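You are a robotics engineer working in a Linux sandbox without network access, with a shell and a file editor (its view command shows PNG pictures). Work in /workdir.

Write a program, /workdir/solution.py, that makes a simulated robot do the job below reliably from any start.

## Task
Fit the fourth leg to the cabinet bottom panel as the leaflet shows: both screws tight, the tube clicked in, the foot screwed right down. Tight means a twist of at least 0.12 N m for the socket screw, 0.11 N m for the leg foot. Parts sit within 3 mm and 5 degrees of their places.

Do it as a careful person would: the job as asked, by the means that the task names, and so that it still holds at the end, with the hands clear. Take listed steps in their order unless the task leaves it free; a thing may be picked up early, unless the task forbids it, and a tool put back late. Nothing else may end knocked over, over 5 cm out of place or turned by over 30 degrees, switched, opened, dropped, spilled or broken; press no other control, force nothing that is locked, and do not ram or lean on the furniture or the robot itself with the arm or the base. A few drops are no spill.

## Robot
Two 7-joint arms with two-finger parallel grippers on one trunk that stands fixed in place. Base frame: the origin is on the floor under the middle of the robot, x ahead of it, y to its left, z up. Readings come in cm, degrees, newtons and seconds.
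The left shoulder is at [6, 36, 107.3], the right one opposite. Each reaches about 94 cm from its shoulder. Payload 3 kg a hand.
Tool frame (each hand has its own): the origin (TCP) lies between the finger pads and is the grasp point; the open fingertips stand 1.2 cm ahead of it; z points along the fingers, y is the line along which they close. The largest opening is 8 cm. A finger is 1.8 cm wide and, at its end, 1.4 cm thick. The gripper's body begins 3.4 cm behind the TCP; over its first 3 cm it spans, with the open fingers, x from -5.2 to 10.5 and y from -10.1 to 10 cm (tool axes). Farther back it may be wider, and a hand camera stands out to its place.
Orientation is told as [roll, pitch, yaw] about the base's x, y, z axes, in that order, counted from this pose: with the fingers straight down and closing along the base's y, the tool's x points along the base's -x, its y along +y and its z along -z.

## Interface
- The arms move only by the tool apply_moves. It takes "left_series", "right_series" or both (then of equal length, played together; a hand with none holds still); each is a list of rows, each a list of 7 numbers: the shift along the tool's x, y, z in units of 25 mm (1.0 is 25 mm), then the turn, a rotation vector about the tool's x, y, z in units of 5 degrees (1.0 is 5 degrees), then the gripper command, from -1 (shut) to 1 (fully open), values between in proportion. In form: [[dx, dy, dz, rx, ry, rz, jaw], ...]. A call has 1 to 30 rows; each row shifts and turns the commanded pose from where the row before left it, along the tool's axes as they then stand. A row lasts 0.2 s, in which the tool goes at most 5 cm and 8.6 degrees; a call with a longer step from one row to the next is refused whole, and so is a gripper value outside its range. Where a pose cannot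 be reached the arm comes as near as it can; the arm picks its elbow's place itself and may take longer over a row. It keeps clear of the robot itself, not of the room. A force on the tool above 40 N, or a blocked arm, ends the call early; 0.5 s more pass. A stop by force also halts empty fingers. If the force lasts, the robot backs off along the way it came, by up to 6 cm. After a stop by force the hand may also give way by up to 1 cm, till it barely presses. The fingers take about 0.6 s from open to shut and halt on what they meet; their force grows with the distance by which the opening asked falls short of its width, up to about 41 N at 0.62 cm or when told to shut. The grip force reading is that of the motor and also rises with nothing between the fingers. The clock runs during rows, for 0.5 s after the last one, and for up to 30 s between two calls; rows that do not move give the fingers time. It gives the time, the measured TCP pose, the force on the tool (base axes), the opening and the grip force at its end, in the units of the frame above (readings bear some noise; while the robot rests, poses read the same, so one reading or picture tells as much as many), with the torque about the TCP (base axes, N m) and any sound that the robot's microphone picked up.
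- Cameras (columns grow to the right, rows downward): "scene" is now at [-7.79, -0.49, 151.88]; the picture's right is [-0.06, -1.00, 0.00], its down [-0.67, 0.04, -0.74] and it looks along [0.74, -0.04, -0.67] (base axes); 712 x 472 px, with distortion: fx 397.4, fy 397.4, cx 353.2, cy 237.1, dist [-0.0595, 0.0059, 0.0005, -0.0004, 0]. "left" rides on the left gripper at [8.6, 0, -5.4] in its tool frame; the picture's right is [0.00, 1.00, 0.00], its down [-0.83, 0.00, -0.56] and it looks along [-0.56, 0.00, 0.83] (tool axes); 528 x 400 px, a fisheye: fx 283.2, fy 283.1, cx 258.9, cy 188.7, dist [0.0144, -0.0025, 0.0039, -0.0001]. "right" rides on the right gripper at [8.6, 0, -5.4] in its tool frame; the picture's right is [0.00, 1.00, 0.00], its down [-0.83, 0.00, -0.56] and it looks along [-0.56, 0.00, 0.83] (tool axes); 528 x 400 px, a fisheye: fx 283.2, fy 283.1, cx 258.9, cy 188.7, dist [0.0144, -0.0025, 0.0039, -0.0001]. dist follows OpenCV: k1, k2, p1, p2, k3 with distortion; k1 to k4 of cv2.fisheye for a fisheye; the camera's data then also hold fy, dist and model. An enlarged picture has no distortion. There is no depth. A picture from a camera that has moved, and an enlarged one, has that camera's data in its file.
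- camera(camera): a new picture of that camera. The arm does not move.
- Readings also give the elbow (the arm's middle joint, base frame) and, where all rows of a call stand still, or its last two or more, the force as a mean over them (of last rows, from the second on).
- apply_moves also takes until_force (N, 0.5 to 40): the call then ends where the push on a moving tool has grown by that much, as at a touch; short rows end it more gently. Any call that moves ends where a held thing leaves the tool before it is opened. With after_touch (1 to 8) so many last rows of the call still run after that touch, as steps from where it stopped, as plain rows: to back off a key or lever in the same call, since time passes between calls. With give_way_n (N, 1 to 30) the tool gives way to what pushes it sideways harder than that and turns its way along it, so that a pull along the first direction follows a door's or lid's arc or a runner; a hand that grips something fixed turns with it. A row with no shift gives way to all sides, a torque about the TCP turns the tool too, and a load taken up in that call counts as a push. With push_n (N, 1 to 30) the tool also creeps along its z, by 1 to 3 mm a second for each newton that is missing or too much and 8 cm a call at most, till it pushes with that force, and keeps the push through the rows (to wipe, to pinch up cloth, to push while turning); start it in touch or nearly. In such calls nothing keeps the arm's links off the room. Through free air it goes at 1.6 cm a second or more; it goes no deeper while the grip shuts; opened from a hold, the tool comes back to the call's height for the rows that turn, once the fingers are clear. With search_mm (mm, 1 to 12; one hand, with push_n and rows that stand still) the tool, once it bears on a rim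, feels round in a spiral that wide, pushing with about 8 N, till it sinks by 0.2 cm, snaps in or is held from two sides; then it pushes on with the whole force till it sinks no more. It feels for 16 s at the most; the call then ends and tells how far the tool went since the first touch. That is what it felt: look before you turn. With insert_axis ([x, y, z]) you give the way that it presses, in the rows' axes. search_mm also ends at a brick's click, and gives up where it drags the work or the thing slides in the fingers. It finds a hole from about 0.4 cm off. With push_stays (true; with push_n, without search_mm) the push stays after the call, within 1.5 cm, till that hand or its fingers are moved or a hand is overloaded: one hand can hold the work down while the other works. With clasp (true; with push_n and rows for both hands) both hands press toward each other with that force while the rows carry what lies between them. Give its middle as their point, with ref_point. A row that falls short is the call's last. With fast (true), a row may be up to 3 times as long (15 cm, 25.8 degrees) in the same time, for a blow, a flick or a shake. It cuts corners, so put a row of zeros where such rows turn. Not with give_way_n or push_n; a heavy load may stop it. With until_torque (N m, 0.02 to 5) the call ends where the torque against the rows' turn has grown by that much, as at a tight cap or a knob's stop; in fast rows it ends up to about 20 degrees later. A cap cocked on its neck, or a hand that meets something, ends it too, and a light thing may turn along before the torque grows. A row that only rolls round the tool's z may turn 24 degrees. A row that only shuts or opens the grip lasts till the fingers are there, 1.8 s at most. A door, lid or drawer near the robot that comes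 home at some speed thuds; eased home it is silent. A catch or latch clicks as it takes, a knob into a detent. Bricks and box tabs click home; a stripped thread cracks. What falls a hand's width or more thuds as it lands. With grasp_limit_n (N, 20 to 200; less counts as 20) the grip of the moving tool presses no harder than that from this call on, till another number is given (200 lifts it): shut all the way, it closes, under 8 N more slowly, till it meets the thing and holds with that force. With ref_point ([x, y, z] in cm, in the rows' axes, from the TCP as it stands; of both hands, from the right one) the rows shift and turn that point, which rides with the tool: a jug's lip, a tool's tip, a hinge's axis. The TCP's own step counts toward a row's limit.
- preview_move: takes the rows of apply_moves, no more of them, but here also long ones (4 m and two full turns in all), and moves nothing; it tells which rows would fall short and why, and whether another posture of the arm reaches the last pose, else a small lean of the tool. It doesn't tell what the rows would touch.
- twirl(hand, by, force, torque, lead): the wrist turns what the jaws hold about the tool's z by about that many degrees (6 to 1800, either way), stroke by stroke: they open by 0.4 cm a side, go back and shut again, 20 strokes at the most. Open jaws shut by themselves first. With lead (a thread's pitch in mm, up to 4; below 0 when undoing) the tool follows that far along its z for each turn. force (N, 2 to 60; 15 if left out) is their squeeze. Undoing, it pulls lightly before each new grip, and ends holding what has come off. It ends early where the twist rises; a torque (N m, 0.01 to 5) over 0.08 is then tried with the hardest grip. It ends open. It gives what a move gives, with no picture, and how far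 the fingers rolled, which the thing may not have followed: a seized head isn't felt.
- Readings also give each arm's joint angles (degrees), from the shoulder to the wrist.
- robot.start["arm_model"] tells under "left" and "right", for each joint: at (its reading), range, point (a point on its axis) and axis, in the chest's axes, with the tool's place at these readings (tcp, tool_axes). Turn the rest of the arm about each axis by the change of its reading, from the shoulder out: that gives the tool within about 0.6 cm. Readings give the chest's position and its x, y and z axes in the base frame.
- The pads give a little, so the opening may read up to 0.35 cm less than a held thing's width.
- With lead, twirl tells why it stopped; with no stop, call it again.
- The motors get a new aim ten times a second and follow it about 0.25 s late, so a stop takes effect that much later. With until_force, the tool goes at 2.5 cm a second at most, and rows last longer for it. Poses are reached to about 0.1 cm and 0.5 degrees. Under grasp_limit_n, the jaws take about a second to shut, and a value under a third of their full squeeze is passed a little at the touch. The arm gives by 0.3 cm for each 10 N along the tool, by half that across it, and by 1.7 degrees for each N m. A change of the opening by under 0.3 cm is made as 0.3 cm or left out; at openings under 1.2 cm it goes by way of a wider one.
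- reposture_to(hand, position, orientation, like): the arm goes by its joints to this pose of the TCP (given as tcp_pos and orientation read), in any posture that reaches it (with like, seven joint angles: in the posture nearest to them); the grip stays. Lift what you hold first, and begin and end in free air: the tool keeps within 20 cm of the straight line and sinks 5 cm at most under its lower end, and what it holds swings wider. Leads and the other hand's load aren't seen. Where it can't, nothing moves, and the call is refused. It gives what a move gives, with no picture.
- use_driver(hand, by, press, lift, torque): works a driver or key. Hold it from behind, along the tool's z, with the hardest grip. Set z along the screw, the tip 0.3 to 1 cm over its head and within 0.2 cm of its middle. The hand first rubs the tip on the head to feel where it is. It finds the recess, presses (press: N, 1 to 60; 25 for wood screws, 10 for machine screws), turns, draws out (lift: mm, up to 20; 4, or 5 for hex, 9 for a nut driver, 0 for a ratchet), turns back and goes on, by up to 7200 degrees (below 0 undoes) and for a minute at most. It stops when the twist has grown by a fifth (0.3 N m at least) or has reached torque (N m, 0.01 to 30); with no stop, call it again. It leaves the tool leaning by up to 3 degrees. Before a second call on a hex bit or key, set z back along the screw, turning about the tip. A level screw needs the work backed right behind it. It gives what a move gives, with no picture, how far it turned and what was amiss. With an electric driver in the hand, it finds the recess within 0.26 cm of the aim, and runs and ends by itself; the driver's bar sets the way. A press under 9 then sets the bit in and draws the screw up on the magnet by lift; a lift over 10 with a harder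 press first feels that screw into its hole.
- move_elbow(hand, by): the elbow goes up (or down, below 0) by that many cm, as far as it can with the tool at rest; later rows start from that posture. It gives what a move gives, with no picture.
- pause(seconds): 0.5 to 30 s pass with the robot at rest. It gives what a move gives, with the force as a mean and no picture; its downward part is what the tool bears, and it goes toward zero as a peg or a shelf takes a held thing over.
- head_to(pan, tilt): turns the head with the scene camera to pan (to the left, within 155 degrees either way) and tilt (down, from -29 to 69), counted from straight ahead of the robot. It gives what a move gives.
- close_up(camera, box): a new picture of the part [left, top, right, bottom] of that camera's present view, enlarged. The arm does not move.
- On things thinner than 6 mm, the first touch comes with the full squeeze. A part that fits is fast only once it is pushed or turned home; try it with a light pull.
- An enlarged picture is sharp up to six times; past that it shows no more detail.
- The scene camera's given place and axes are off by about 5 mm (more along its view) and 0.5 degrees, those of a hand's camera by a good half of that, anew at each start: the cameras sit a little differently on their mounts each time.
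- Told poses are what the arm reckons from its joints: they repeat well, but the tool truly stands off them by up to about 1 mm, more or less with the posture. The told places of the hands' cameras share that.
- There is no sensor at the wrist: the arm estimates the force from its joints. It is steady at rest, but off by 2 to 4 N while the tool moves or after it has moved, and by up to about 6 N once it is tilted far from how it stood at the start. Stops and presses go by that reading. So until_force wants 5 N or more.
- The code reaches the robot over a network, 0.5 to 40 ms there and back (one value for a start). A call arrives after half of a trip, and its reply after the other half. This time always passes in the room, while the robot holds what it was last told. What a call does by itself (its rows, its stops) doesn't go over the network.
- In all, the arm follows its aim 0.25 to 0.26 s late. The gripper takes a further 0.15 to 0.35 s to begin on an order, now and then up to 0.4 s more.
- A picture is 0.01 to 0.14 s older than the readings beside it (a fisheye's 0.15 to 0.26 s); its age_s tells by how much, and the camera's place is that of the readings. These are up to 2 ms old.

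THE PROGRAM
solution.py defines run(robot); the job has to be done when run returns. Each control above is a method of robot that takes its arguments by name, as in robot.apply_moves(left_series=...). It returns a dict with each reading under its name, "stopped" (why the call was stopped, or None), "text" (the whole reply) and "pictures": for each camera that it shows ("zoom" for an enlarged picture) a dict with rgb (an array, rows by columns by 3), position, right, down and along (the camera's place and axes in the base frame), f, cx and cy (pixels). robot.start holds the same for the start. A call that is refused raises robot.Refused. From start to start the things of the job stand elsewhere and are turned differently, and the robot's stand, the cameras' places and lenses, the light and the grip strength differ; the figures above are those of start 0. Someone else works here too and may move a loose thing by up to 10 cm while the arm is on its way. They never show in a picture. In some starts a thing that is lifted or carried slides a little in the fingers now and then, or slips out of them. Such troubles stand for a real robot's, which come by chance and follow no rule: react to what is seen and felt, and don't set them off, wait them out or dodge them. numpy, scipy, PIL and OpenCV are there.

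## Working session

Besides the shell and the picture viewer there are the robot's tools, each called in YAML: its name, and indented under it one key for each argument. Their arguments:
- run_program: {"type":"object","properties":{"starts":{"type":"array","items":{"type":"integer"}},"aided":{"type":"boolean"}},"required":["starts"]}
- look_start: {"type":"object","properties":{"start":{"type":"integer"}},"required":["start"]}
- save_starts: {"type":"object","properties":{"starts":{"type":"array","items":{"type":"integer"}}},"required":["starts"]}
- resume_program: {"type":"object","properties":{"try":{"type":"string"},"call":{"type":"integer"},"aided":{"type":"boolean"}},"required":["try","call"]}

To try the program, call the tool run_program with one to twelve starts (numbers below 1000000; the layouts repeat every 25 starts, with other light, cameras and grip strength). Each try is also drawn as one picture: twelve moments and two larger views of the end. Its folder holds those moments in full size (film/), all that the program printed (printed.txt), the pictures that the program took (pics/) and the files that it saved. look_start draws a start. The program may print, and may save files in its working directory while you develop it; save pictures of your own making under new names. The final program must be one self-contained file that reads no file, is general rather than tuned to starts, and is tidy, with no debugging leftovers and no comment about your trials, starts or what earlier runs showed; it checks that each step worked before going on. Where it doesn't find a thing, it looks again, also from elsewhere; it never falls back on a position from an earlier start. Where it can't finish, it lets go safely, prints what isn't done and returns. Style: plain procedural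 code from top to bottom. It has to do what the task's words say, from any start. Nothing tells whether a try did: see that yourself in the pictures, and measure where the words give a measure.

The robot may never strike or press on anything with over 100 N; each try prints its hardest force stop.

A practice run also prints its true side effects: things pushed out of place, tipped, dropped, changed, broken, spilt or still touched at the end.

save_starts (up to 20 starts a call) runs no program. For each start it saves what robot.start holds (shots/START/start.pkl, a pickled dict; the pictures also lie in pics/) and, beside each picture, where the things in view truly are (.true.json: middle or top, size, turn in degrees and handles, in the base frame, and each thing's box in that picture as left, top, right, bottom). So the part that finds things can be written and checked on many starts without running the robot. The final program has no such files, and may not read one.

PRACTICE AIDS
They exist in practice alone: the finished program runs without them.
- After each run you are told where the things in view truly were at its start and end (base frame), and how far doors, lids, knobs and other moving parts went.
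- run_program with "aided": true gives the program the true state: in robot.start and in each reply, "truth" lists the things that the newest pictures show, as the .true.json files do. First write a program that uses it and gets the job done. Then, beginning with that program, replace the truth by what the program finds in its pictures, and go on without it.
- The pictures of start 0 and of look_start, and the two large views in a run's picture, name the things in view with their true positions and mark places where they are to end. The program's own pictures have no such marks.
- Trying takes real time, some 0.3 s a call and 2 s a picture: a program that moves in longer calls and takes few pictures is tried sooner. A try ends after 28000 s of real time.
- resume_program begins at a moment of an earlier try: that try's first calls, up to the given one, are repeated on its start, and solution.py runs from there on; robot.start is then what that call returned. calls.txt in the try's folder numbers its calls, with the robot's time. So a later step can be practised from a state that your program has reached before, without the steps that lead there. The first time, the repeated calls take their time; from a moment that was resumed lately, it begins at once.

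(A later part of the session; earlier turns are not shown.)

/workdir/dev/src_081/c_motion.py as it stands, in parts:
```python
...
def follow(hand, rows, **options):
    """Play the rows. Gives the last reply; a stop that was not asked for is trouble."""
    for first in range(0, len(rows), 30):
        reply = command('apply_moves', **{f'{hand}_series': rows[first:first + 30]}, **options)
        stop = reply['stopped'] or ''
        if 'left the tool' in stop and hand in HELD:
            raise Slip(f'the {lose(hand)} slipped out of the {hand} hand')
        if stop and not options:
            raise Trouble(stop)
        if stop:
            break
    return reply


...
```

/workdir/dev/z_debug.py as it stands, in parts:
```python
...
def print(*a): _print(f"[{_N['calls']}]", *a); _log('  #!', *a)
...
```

```bash
cd /workdir && cat src/e_handling.py
```

```text
# ---------------------------------------------------------------- handling

ALL_ROUND = range(0, 360, 15)
LEANS = (0, 15, -15, 30, -30, 45, -45)
# Heights and rolls of the tool with which a block can be lifted, and those with which it can only be slid.
FIRM, SHALLOW = [(2.3, 0), (2.3, 7), (2.7, 0), (2.7, 7)], [(3.2, 0), (3.2, 7), (2.3, 14), (2.7, 14), (3.0, 10)]
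# For each thing: the opening to come with, and the widths that the fingers may then find.
GRIPS = {'panel': (8.0, 5.05), 'driver': (8.0, 4.2), 'screw block': (6.2, 4.95), 'parts block': (7.4, 5.95),
         'screwdriver': (5.6, 3.0), 'socket': (6.8, 4.1), 'screw': (3.1, 0.95, 0.65, 2.05), 'tube': (5.2, 3.3),
         'foot': (7.4, 5.05, 2.05)}
# Each thing that fits the left hand from above is gripped at this height in its own frame.
GRIP_HEIGHT = {'socket': 2.0, 'screw': SCREW_LENGTH + 0.4, 'tube': TUBE_LENGTH / 2 - 1.7, 'foot': FOOT_HEIGHT - 0.2}


def grasps(hands, position, leans=(0,), yaws=ALL_ROUND, rolls=(0,), back=0.0):
    """Ways to grip a thing, as cost, hand and tool pose in the thing's frame. The first lean is the best."""
    return [(abs(abs(lean) - abs(leans[0])) / 8 + abs(roll) / 2, hand, pointing(position, yaw, lean, roll) @ shift(z=-back))
            for hand in hands for yaw in yaws for lean in leans for roll in rolls]


def from_above(name, leans=(0,)):
    return grasps(['left'], (0, 0, GRIP_HEIGHT[name]), leans)


def side_grasps(hands, z, leans):
    """Ways to grip a rod across its axis, at that height in its own frame."""
    leans = [side * lean for lean in leans for side in (-1, 1)]
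    return [(cost + 3 * back, hand, grasp) for back in (0.2, 0.5, 0.8)
            for cost, hand, grasp in grasps(hands, (0, 0, z), leans, np.arange(0, 360, 7.5), back=back)]


def block_grasps(ways, farthest=3.6):
    """Ways to grip a block across its width, for each height and roll of the tool."""
    return [(cost + abs(x) / 2 + 3 * (z - 2.3), hand, grasp) for x in {0, -3.6, 3.6, -farthest, farthest} for z, roll in ways
            for cost, hand, grasp in grasps(SIDE, (x, 0, z), LEANS, (0, 180), {roll, -roll})]


def pinches(hands, spots, yaws, leans):
    """Ways to pinch a lying screw with the very fingertips. The spots have a cost and a place over the ground."""
    return [(cost + abs(wrap(yaw, 90)) / 10, hand,
             inv(STANCES['screw'][0]) @ pointing((x, y, 0.55), yaw, lean) @ shift(-lean / 110, 0, -0.88))
            for hand in hands for cost, x, y in spots for yaw in yaws for lean in leans]


def stud_grasps(hands, leans):
    """Ways to grip the foot by its stud."""
    return [(cost, hand, DOWN @ grasp) for cost, hand, grasp in grasps(hands, (0, 0, -0.5), leans, back=0.1)]


def skewed_grasps(stance, spots):
    """Ways to grip a rod that lies in this stance askew and from afar, as a last resort. The fingers then turn it square."""
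    yaws = [way + side * skew for way in (0, 180) for side in (-1, 1) for skew in (25, 35, 45)]
    return [(cost + 12 + 8 * abs(grasp[0, 1]), hand, inv(stance) @ grasp) for spot in spots
            for cost, hand, grasp in grasps(SIDE, spot, (-38, -45, -52), yaws, back=0.5)]


def askew(name, grasp):
    return name in ('tube', 'driver') and abs(grasp[2, 1]) > 0.3


def carrying_grasps(name):
    """Ways to grip a thing in order to stand it somewhere else."""
    if name == 'screw':
        leans = (0, 12, 25, -20, -40)
        across = pinches(SIDE, [(0, 0.58, 0), (1, -0.3, 0), (2, 1.2, 0), (3, -1, 0)],
                         [yaw for yaw in ALL_ROUND if abs(wrap(yaw, 180)) <= 30], leans)
        by_the_ends = pinches(SIDE, [(4, -0.14, 0), (8, -0.14, 0.55), (8, -0.14, -0.55)], (75, 90, 105, -75, -90, -105), leans)
        return across + by_the_ends
    if name.endswith('block'):
        return block_grasps(FIRM)
    if name == 'tube' and abs(PLACES[name][2, 2]) < 0.5:
        square = [option for z in (0, -2.3, 2.3) for option in side_grasps(SIDE, z, (90, 75, 105, 60, 120, 45, 135))]
        return square + skewed_grasps(STANCES[name][0], [(x, 0, 1.8) for x in (0, -1.2, 1.2, -2.3, 2.3)])
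    if name == 'tube' and not upright(name):
        return [(cost, hand, DOWN @ grasp) for cost, hand, grasp in grasps(SIDE, (0, 0, GRIP_HEIGHT[name]), LEANS)]
    if name == 'screwdriver':
        return side_grasps(SIDE, 0, (90, 75, 105, 60, 120))
    if name == 'driver':
        square = [option for z in (15.5, 13.5, 18.5) for option in grasps(SIDE, (-0.7, 0, z), (90, 75, 105, 120, 135), [0])
                  + grasps(SIDE, (-0.7, 0, z), (-90, -75, -105, -120, -60, -45), [180])]
        return square + skewed_grasps(STANCES[name][1], [(x, 0, 2.5) for x in (1.5, 0, 4)])
    if name == 'foot' and PLACES[name][2, 2] < -0.5:
        return stud_grasps(SIDE, LEANS)
    return grasps(SIDE, (0, 0, GRIP_HEIGHT[name]), LEANS + ((60, -60) if name == 'foot' else ()))


def holds(hand, name):
    return hand in HELD and HELD[hand][0] == name


def holder(name):
    return next((hand for hand in SIDE if holds(hand, name)), None)


def holds_from_above(name):
    return holds('left', name) and HELD['left'][1][2, 2] < -0.9


def width_fits(hand, name):
    return any(abs(width(hand) - size) < 0.45 for size in GRIPS[name][1:])


def standoff(name):
    """How far before a grasp the hand stops to look."""
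    return 6.0 if name == 'driver' else 10.0


def coming_opening(name, grasp):
    return 8.0 if askew(name, grasp) else GRIPS[name][0]


def parting_opening(name):
    return min(GRIPS[name][0], 2 * GRIPS[name][1])


def grip_strain(hand, name, pose, opening, way):
    """The strain of coming to grip the thing, or of leaving it, with the tool at the pose."""
    # At a screw, the fingertips are meant to come close to the ground.
    poses = [shift(z=0.6 * (name == 'screw')) @ pose @ shift(z=-back) for back in (0, 3, way)]
    return 6 * abs(pose[2, 1]) + strain(hand, poses, opening, ignore=[name], needed=0.25 - 0.15 * repeats())


def ranked_goals(hand, name, grasp, goals):
    """The goals, which are (cost, pose of the thing), as far as the hand can take the thing there."""
    reached = stretch(hand, np.array([goal for _, goal in goals]).reshape(-1, 4, 4) @ grasp) <= REACH
    return best_first(itertools.compress(goals, reached),
                      lambda goal: grip_strain(hand, name, goal @ grasp, parting_opening(name), 0.6 * standoff(name)))


def ranked_grasps(name, pose, options, goals=None):
    """The grasps that are possible with the thing at the pose and, if there are goals, at one of these."""
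    def penalty(option):
        hand, grasp = option
        cost = grip_strain(hand, name, pose @ grasp, coming_opening(name, grasp), standoff(name))
        if goals is not None and cost < np.inf:
            cost += next(ranked_goals(hand, name, grasp, goals), [np.inf])[0]
        return cost

    options = [option for option in options if (pose @ option[2])[2, 2] < -0.45]
    return best_first([(cost + detour(hand, pose @ grasp @ shift(z=-standoff(name))), (hand, grasp))
                       for cost, hand, grasp in options], penalty)


def grip(hand, name, pose, back):
    """Feel the way to the pose and shut the fingers there. If the thing is not there, go back again."""
    opening = OPENING[hand]
    FOOT_VIEWS.clear()
    settle(hand, pose @ shift(z=-back))
    if not move(hand, pose @ shift(z=-0.5 * (name == 'screw')), step=0.5, until_force=10) and name == 'screw':
        move(hand, pose, step=0.07, until_force=5)
    if distance(tool(hand), pose) < 0.5:
        set_opening(hand, 0, grasp_limit_n=20 if name == 'screw' else 200)
        if width_fits(hand, name):
            return
        set_opening(hand, opening)
    move(hand, pose @ shift(z=-back - 2))
    raise Trouble(f'the {hand} hand did not get hold of the {name}')


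def lift_off(hand, rise):
    """Lift the load. What can roll is at once taken away from the table's edge or far side, as far as there is room."""
    name, in_hand = HELD[hand]
    start = tool(hand)
    x = (start @ in_hand)[0, 3]
    wanted = np.clip(np.clip(x, EDGES['near'] + 11, 81) - x, -8, 8) * (name in ('foot', 'tube'))
    ways = [(wanted * share, side * wanted * share) for share in (1, 0.5) for side in (0, 0.6, -0.6)] * bool(wanted)
    for way in ways:
        poses = [shift(*np.multiply(way, share), 0.4 + (rise - 0.4) * share ** 2) @ start for share in np.linspace(0, 1, 6)]
        if strain(hand, poses[1:], width(hand), HELD[hand], needed=0.6) < np.inf:
            follow(hand, rows_along(hand, poses))
            return
    move(hand, shift(z=rise) @ start, step=1.5)


def take(name, options, goals=None, find=sight, rise=4.0):
    """Look at the thing from close by, grip it and lift it. Gives the hand, or None if no grasp is possible."""
    options = [option for option in options if option[1] not in HELD]
    looked_from = None
    for looks in range(5):
        for _, (hand, grasp) in itertools.islice(ranked_grasps(name, PLACES[name], options, goals), 6):
            pose = PLACES[name] @ grasp
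            before = pose @ shift(z=-standoff(name))
            near = distance(tool(hand), before) < 4 and turn_between(tool(hand), before) < 35
            park(OTHER[hand])
            OPENING[hand] = coming_opening(name, grasp)
            if travel(hand, before, then=[pose]):
                break
        else:
            return None
        # The best grasp may change with each look, so after three looks it need not be the one last looked from.
        if not find or looked_from == hand and (near or looks > 2):
            known = PLACES.pop(name)
            grip(hand, name, pose, 3)
            squaring = swing(grasp[2, :3], grasp[2, :3] * [1, 0, 1]) if askew(name, grasp) else LEVEL
            HELD[hand] = name, squaring @ inv(grasp)
            if name not in GRIP_HEIGHT:
                HOMES.setdefault(name, known)
            if rise:
                lift_off(hand, rise)
            return hand
        find(hand, name)
        looked_from = hand
    raise Trouble(f'the {name} does not keep its place')


def release(hand, back=6.0):
    name = lose(hand)
    set_opening(hand, min(max(parting_opening(name), width(hand) + 0.8), 8))
    move(hand, tool(hand) @ shift(z=-back), step=2)


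def go_over(hand, goals, height):
    """Carry the load to that height over the best of the goals. Gives the goal, and the tool's pose for it."""
    name, in_hand = HELD[hand]
    park(OTHER[hand])
    goals = [(cost + detour(hand, goal @ inv(in_hand)), goal) for cost, goal in goals]
    for _, goal in itertools.islice(ranked_goals(hand, name, inv(in_hand), goals), 6):
        pose = goal @ inv(in_hand)
        if travel(hand, shift(z=height) @ pose, then=[pose]):
            return goal, pose
    raise Trouble(f'the {hand} hand cannot take the {name} to its place')


def set_down(hand, goals):
    name, _ = HELD[hand]
    goal, pose = go_over(hand, goals, 2.0)
    move(hand, shift(z=-1.0) @ pose, step=0.4, until_force=6)
    # A long load may hang lower than it is thought to, so a second try takes an earlier touch for the table.
    if tool(hand)[2, 3] > pose[2, 3] + 1.0 + 1.2 * repeats():
        move(hand, shift(z=4) @ pose)
        raise Trouble(f'something is in the way of the {name}')
    release(hand)
    PLACES[name] = goal


def free_spots(name, turns, extra_cost, stance=None):
    """Poses on the table, with costs, where the thing has room: its present stance or another, shifted and turned."""
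    if stance is None:
        here = PLACES[name] if name in PLACES else HOMES[name]
        stance = shift(*-here[:2, 3], -TABLE) @ here
    goals = []
    for spot in grid((EDGES['near'] + 2.6, 84), (EDGES['right'] + 3, EDGES['left'] - 3), 2.0):
        for angle in turns:
            goal = shift(*spot, TABLE) @ turn(Z, angle) @ stance
            points = apply(goal, thing_skin(name))
            if on_table(points, 1.0).all() and (extra := extra_cost(goal)) < np.inf:
                space = room(points, [name], 1.2)
                if space > 0.8:
                    rolling_off = max(EDGES['near'] + 10 - spot[0], 0) / 4 * (name in ('foot', 'tube'))
                    goals.append((extra + abs(angle) / 60 + 3 * max(2.5 - space, 0) + rolling_off, goal))
    return goals


def spots_for_left(name, grip_points):
    """Free spots where the left hand can come down on all these points of the upright thing."""
    here = PLACES.get(name, LEVEL)
    stance = STANCES[name][-1 if name == 'tube' else 0]
    tilt = here[:3, 2] * [1, 1, 0]
    upright = swing(here[:3, 2], Z) @ here if norm(tilt) > 0.5 else here
    stance = turn(Z, heading(upright[:3, 0])) @ stance

    def extra_cost(goal):
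        if goal[1, 3] > max(here[1, 3], 0) + 24:
            return np.inf
        reached = max(stretch('left', pointing(point)) for point in apply(goal, grip_points)) < REACH - 1.7
        return distance(goal, here) / 20 if reached else np.inf

    def hand_room(point):
        poses = [(0, pointing(point, yaw)) for yaw in range(-180, 60, 45)]
        return next(best_first(poses, lambda pose: strain('left', [pose], GRIPS[name][0], ignore=[name])), [np.inf])[0]

    spots = free_spots(name, (0, -40, 40, -80, 80), extra_cost, stance)
    return [(cost + max(map(hand_room, apply(goal, grip_points))), goal) for cost, goal in spots]


def spots_for_screw_block():
    return spots_for_left('screw block', np.add(SCREW_STANDS, GRIP_HEIGHT['screw'] * Z))


def lift(name, goals):
    """Pick the thing up, with whichever hand can take it to one of the goals. Gives that hand, or None."""
    find = sight_fallen_screw if name == 'screw' else sight
    return holder(name) or take(name, carrying_grasps(name), goals, find)


def gap_between(name, other):
    return gaps(apply(PLACES[name], thing_skin(name)), SHAPES[other], PLACES[other]).min()


def free_block(name):
    """A foot that leans on a block would topple as the block goes, so it is cleared away first."""
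    if name.endswith('block') and name in PLACES and 'foot' in PLACES and gap_between('foot', name) < 0.3:
        inspect('foot')
        if gap_between('foot', name) < 0.3:
            clear_away('foot')


def clear_away(name):
    """Stand a thing on the right, where it has room all round. The screw block only makes room for a fallen screw."""
    def extra_cost(goal):
        if stretch('right', pointing(goal[:3, 3])) > REACH - 5 or middle(SHAPES[name], goal)[1] > -20:
            return np.inf
        near = room(apply(goal, around(middle(SHAPES[name]), np.ptp(outline(SHAPES[name]), axis=0) / 2 + 2)), [name])
        return 3 * (3 - near) + (-goal[0, 2] if name == 'tube' else distance(goal, PLACES[name]) / 20)

    free_block(name)
    if name == 'screw block':
        goals = [(cost, goal) for cost, goal in spots_for_screw_block() if distance(goal, PLACES['screw']) > 12]
    else:
        goals = free_spots(name, range(-180, 180, 45) if name == 'tube' else (0, -45, 45), extra_cost)
    hand = lift(name, goals)
    if hand:
        set_down(hand, goals)
    return bool(hand)


def spots_near(name, pose):
    """Poses, with costs, that are the given one or nearly, and in which the thing has room."""
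    spots = [(2 * norm(way) + abs(angle) / 5, shift(*way) @ about(middle(SHAPES[name], pose), turn(Z, angle)) @ pose)
             for way in grid((-3, 3.1), (-3, 3.1), 1.0) if norm(way) < 3.2 for angle in (0, -14, 14)]
    skins = [apply(spot, thing_skin(name)) for _, spot in spots]
    return [(cost + 6 * max(0.4 - room(points, [name], 1.2), 0), spot) for (cost, spot), points in zip(spots, skins)
            if on_table(points, 0).all() and room(points, [name]) > 0.4]


def drag(name, options, goal, find=sight):
    """Slide the thing to the goal without lifting it. Gives False if no grasp is possible."""
    hand = take(name, options, [(0, goal)], find, rise=0)
    if hand:
        try:
            move(hand, goal @ inv(HELD[hand][1]), step=0.8)
        finally:
            if hand in HELD:
                dragged = tool(hand) @ HELD[hand][1]
                PLACES[name] = shift(*dragged[:2, 3], TABLE) @ turn(Z, heading(dragged[:3, 0]))
                release(hand)
    return bool(hand)


def ease_out(name, goals):
    """Slide a block a little, to where there is room for a firm grip."""
    def penalty(spot):
        return next(ranked_grasps(name, spot, carrying_grasps(name), goals), [np.inf])[0]

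    spots = [(cost / 4, spot) for cost, spot in spots_near(name, PLACES[name]) if distance(spot, PLACES[name]) > 2.5]
    return any(drag(name, block_grasps(FIRM + SHALLOW, 4.5), spot) for _, spot in itertools.islice(best_first(spots, penalty), 4))


def grasp_cost(name, pose):
    return next(ranked_grasps(name, pose, carrying_grasps(name)), [np.inf])[0]


def push_out(name):
    """Push a hemmed-in thing with the shut fingers to where it can be gripped. Gives False if there is no such way."""
    points = apply(PLACES[name], thing_skin(name))
    centre = np.r_[points.mean(0)[:2], points[:, 2].min() + 2.0]

    def way_cost(way):
        passed = np.vstack([points + share * way + 0.3 * Z for share in (0.3, 0.6, 1)])
        free = room(passed, [name]) > 0 and on_table(passed, 3).all()
        return grasp_cost(name, shift(*way) @ PLACES[name]) if free else np.inf

    def push_cost(push):
        hand, poses = push
        return strain(hand, poses[:2], 0) + strain(hand, poses[2:], 0, ignore=[name])

    ways = [(length / 2, length * turn(Z, bearing)[:3, 0]) for bearing in range(0, 360, 30) for length in (3, 6, 9)]
    for _, way in best_first(ways, way_cost):
        ahead, aside = (points - centre) @ unit(way), (points - centre) @ np.cross(Z, unit(way))
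        behind = centre + unit(way) * (ahead[np.abs(aside) < 1.8].min() - 2)
        stops = [behind + 5 * Z, behind, behind + way / 2, behind + way + unit(way)]
        pushes = [(cost, (hand, [shift(*stop) @ pose for stop in stops]))
                  for cost, hand, pose in grasps(SIDE, (0, 0, 0), LEANS) if hand not in HELD]
        for _, (hand, poses) in itertools.islice(best_first(pushes, push_cost), 3):
            park(OTHER[hand])
            set_opening(hand, 0)
            if travel(hand, poses[0], then=poses[1:]):
                if not move(hand, poses[1], step=0.5, until_force=8):
                    move(hand, poses[-1], step=0.5, until_force=12)
                move(hand, shift(z=5) @ tool(hand))
                del PLACES[name]
                FOOT_VIEWS.clear()
                return True
    return False


def seat_strain(panel):
    """How far the left arm is from its limit when it works upright at the seat."""
    points = apply(panel @ SEAT, [(x, 0, z) for x in (-3.3, 3.3) for z in (2, 24)])
    return max(stretch('left', pointing(point)) for point in points) - REACH


def in_the_way(goal, name, pose, margin=1.2):
    """Whether the panel would come near the thing on a straight way to the goal."""
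    way, points = goal[:3, 3] - PLACES['panel'][:3, 3], apply(pose, thing_skin(name))
    return any(gaps(points - share * way, SHAPES['panel'], PLACES['panel']).min() < margin for share in (0.25, 0.5, 0.75, 1))


def drag_panel(goal):
    """Slide the panel to the goal by a leg, best by one that runs ahead of its middle or behind it."""
    way = unit(apply(inv(PLACES['panel']), goal[:3, 3]))
    options = [(cost + abs(x * way[1] - y * way[0]) / 2, hand, grasp) for x, y in FITTED
               for cost, hand, grasp in grasps(['left'], (x, y, PANEL_TOP + LEG_HEIGHT - 0.6), LEANS[:5])]
    if not drag('panel', options, goal, find=sight_leg):
        raise Trouble('the left hand cannot take the panel')


def slide_panel_from(name):
    """Slide the panel away from a thing that lies too close beside it to be gripped. Gives False if that cannot help."""
    here = PLACES['panel']
    margins = {other: min(gap_between(other, 'panel') - 0.1, 1.2) for other in PLACES if other != 'panel'}

    def penalty(goal):
        blocked = any(in_the_way(goal, other, PLACES[other], margin) for other, margin in margins.items())
        if blocked or seat_strain(goal) > -1.2 or not on_table(outline(SHAPES['panel'], goal), -4).all():
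            return np.inf
        PLACES['panel'] = goal
        cost = grasp_cost(name, PLACES[name])
        PLACES['panel'] = here
        return cost

    beside = gap_between(name, 'panel') < 6 and not ground_heights(apply(PLACES[name], thing_skin(name)), name).any()
    if not beside or grasp_cost(name, PLACES[name]) < np.inf:
        return False
    options = [(norm(way) / 2, shift(*way) @ here) for way in grid((-6, 1), (-9, 10), 3.0) if norm(way) > 4]
    _, goal = next(best_first(options, penalty), (0, None))
    if goal is not None:
        drag_panel(goal)
        del PLACES['panel']
    return goal is not None


def carry(name, spots):
    """Stand the thing at the best of the goals that spots() gives. What hems it in is cleared away first."""
    free_block(name)
    goals = spots()
    hand = lift(name, goals)
    if not hand and name.endswith('block') and ease_out(name, goals):
        hand = lift(name, goals)
    others = ['screw block'] * (name == 'screw') + ['foot', 'tube'] + ['parts block'] * ('socket' in DONE)
    for other in others:
        if not hand and other != name and other in PLACES and (other == 'screw block' or other not in HOMES):
            hemmed = gap_between(name, other) < 4
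            crowding = other == 'parts block' and name != 'screw' and grasp_cost(name, PLACES[name]) < np.inf
            if (hemmed or crowding) and clear_away(other):
                goals = spots()
                hand = lift(name, goals)
    if not hand and name in ('socket', 'driver', 'tube', 'foot') and push_out(name):
        raise Trouble(f'the {name} had to be pushed into the open')
    if not hand and name != 'screwdriver' and slide_panel_from(name):
        raise Trouble(f'the panel had to make room for the {name}')
    if not hand:
        if name in THINGS:
            inspect(name)
        raise Trouble(f'no hand can move the {name}')
    set_down(hand, goals)


def fetch(name, options, goals=None):
    """Get the thing into the left hand. If that hand cannot take it where it is, it is brought nearer first."""
    if not holder(name):
        ensure_known(name)
        if take(name, options, goals):
            return
    carry(name, lambda: spots_for_left(name, [(0, 0, GRIP_HEIGHT[name])]))
    if not take(name, options, goals):
        raise Trouble(f'the left hand cannot take the {name}')


def lay_out(name, options, stance):
    """Lay the thing in the open, in that stance, so that one of the grasps becomes possible."""
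    def spots():
        here = tool(holder(name)) if holder(name) else PLACES[name]
        goals = free_spots(name, range(-180, 180, 45), lambda goal: 0, stance)
        for spot, yaw in itertools.product(grid((-8, 9), (-8, 9), 4), range(0, 360, 45)):
            goal = PLACES['panel'] @ shift(*spot, PANEL_TOP) @ turn(Z, yaw) @ stance
            if room(apply(shift(z=3) @ goal, thing_skin(name)), [name]) > 2.8:
                goals.append((0, goal))
        goals = [(cost + distance(goal, here) / 8, goal) for cost, goal in goals
                 if stretch(options[0][1], pointing(goal[:3, 3])) < REACH + 10]
        rated = ((cost + next(ranked_grasps(name, goal, options), [np.inf])[0], goal)
                 for cost, goal in sorted(goals, key=lambda option: option[0]))
        return list(itertools.islice((option for option in rated if option[0] < np.inf), 80))

    carry(name, spots)


def take_anyhow(name, options, stance, at_once=True):
    """Take the thing by one of the grasps. Where it lies badly for these, it is first laid in the open."""
    if not (at_once and not holder(name) and take(name, options)):
        lay_out(name, options, stance)
        if not take(name, options):
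            raise Trouble(f'the {options[0][1]} hand cannot take the {name}')


def hand_over(giver, pairs):
    """Pass the load to the other hand, low and well over the table in case it falls. Gives the two tools' poses.

    Each pair has poses for the giving and the taking tool. It is shifted and turned to where there is room.
    """
    taker, (name, in_hand) = OTHER[giver], HELD[giver]
    opening = GRIPS[name][0]
    if taker in HELD:
        raise Trouble(f'the {taker} hand is not free to take the {name}')
    options = []
    for giving, taking in pairs:
        points = outline(SHAPES[name], giving @ in_hand)
        bottom = points[points[:, 2].argmin()]
        if gaps(apply(taking, hand_skin(opening)), HAND_BODY, giving).min() > 0.5:
            for (x, y), height, angle in itertools.product(grid((64, 81), (-20, 21), 4), (3, 6, 9, 13, 18), range(-30, 31, 15)):
                motion = shift(x, y, TABLE + height) @ turn(Z, angle) @ shift(*-bottom)
                options.append((height / 2 + max(76 - x, 0) / 2 + abs(angle) / 20, (motion @ giving, motion @ taking)))

    def penalty(pair):
        if max(stretch(giver, pair[0]), stretch(taker, pair[1])) > REACH - 2:
            return np.inf
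        return (strain(giver, [shift(z=-1) @ pair[0]], width(giver), HELD[giver])
                + sum(strain(hand, [shift(z=-1) @ pose @ shift(z=-back) for back in (0, 7)], opening)
                      for hand, pose in zip((giver, taker), pair)))

    for _, (giving, taking) in itertools.islice(best_first(options, penalty), 6):
        park(taker)
        OPENING[taker] = opening
        if travel(giver, giving):
            settle(giver, giving)
            if taker == 'right':
                # Rows that tilt the hand this far forward would take its wrist round the wrong way.
                reposture(taker, pointing((62, -14, 108), 25, 52), [40, 8, -20, 135, -10, -20, 10])
            if travel(taker, taking @ shift(z=-7), then=[taking]):
                break
    else:
        raise Trouble(f'the hands find no place to pass the {name}')
    grip(taker, name, taking, 4.5)
    HELD[taker] = name, inv(taking) @ giving @ in_hand
    release(giver, 7)
    park(giver)
    return giving, taking


def pass_to_left():
    """The right hand has the tube or the foot by its lower end. The left one takes it by the upper end."""
    name, in_hand = HELD['right']
    lean = angle_between(in_hand[:3, 2], -Z) / 2
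    pairs = []
    for taking in (pointing((0, 0, 0), -90, lean), pointing((0, 0, 0), 90, -lean)):
        givings = [taking @ inv(pointing((0, 0, GRIP_HEIGHT[name]), yaw)) @ inv(in_hand) for yaw in np.arange(0, 360, 7.5)]
        pairs.append((min(givings, key=lambda giving: giving[2, 2]), taking))
    hand_over('right', pairs)


def feel_for_hole(hand, force, radius_mm):
    """Press straight down and feel round in a spiral till the load sinks in."""
    pose = tool(hand)
    follow(hand, rows_along(hand, [pose] * 2), push_n=force, search_mm=radius_mm, insert_axis=list(-pose[2, :3]))


def lower_into(goals, height, force, slack, tries=9, feel=False, end=-0.5):
    """Lower the left hand's load from that height over its goal toward the end height. It has to come within slack of the goal.

    Where it lands on a rim, it is tried a little to the side, first in the way that the camera judges worst.
    """
    goal, pose = go_over('left', goals, height + 1.5)
    for x, y in ((0, 0), (1, 0), (-1, 0), (0, 1), (0, -1), (2, 0), (-2, 0), (3, 0), (-3, 0))[:tries]:
        aim = shift(*(0.09 * (x * pose[:3, 0] + y * pose[:3, 1]))[:2]) @ pose
        settle('left', shift(z=height) @ aim)
        move('left', shift(z=end) @ aim, step=0.15, until_force=force)
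        if feel and tool('left')[2, 3] > pose[2, 3] + slack:
            feel_for_hole('left', force, 3)
        if tool('left')[2, 3] < pose[2, 3] + slack or feel and tube_clicked():
            return goal
        move('left', shift(z=pose[2, 3] + height - tool('left')[2, 3]) @ tool('left'))
    raise Trouble(f'the {HELD["left"][0]} does not go in')


def any_turn(pose):
    return [(0, pose @ turn(Z, yaw)) for yaw in range(0, 360, 10)]
```

```bash
cd /workdir && python3 - <<'E'
from PIL import Image
import glob
fs=['runs/081_start1042/film/06_241s.png','runs/081_start1042/film/07_304s.png','runs/081_start1042/film/08_470s.png','runs/081_start1042/film/09_656s.png']
ims=[Image.open(f) for f in fs]
print([i.size for i in ims])
W,H=ims[0].size
S=Image.new('RGB',(1400,1000))
for k,i in enumerate(ims):
    c=i.crop((int(W*.25),int(H*.12),int(W*.85),int(H*.76))).resize((700,500),Image.LANCZOS)
    S.paste(c,((k%2)*700,(k//2)*500))
S.save('my/a.png')
S=Image.new('RGB',(1600,900))
for k,n in enumerate([190,194,223,228,235,247,251,256,275,305,309,317]):
    i=Image.open(f'runs/081_start1042/pics/{n}_zoom.png'); i.thumbnail((400,300)); S.paste(i,((k%4)*400,(k//4)*300))
S.save('my/b.png')
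E
awk '$1+0>=300 && $1+0<=400' runs/081_start1042/calls.txt | grep -v preview | tr '\n' ';' | sed 's/apply_moves/m/g; s/ s / /g'
```

```text
[(640, 400), (640, 400), (640, 400), (640, 400)]
300 386.2 m;301 411.0 use_driver;302 412.5 m;304 414.6 m;305 418.1 m;306 420.0 m;307 420.9 m;308 421.9 pause;309 422.0 close_up;311 423.9 m;312 425.4 m;313 426.1 m;314 426.9 m;315 430.8 reposture_to;317 433.1 m;318 434.0 m;319 436.3 m;320 438.4 m;321 439.7 m;322 441.1 m;324 444.3 m;326 446.9 m;327 447.6 m;328 450.7 m;329 452.9 m;330 470.0 m;331 471.1 m;332 472.2 m;334 473.0 m;335 473.7 m;336 474.5 m;337 475.2 m;338 478.4 m;339 480.6 m;340 497.6 m;341 498.7 m;342 499.9 m;344 502.8 m;345 502.8 close_up;347 506.0 m;348 506.7 m;349 507.5 m;350 510.6 m;351 512.8 m;352 529.8 m;353 531.0 m;354 532.2 m;356 534.4 m;357 534.4 close_up;359 536.8 m;360 537.5 m;361 540.8 m;362 542.9 m;363 559.8 m;364 561.0 m;365 562.2 m;367 569.6 m;368 571.6 m;369 572.7 m;370 574.0 m;372 576.2 m;373 577.2 pause;374 577.3 close_up;375 578.5 pause;376 578.5 close_up;378 584.5 m;379 585.6 pause;380 585.6 close_up;382 586.9 m;383 588.0 m;384 589.9 m;385 591.6 m;386 593.3 m;388 596.0 m;389 596.7 m;390 597.4 m;392 602.2 m;393 603.0 m;394 605.7 m;395 608.1 m;396 609.2 m;397 610.6 m;399 613.8 m;
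```

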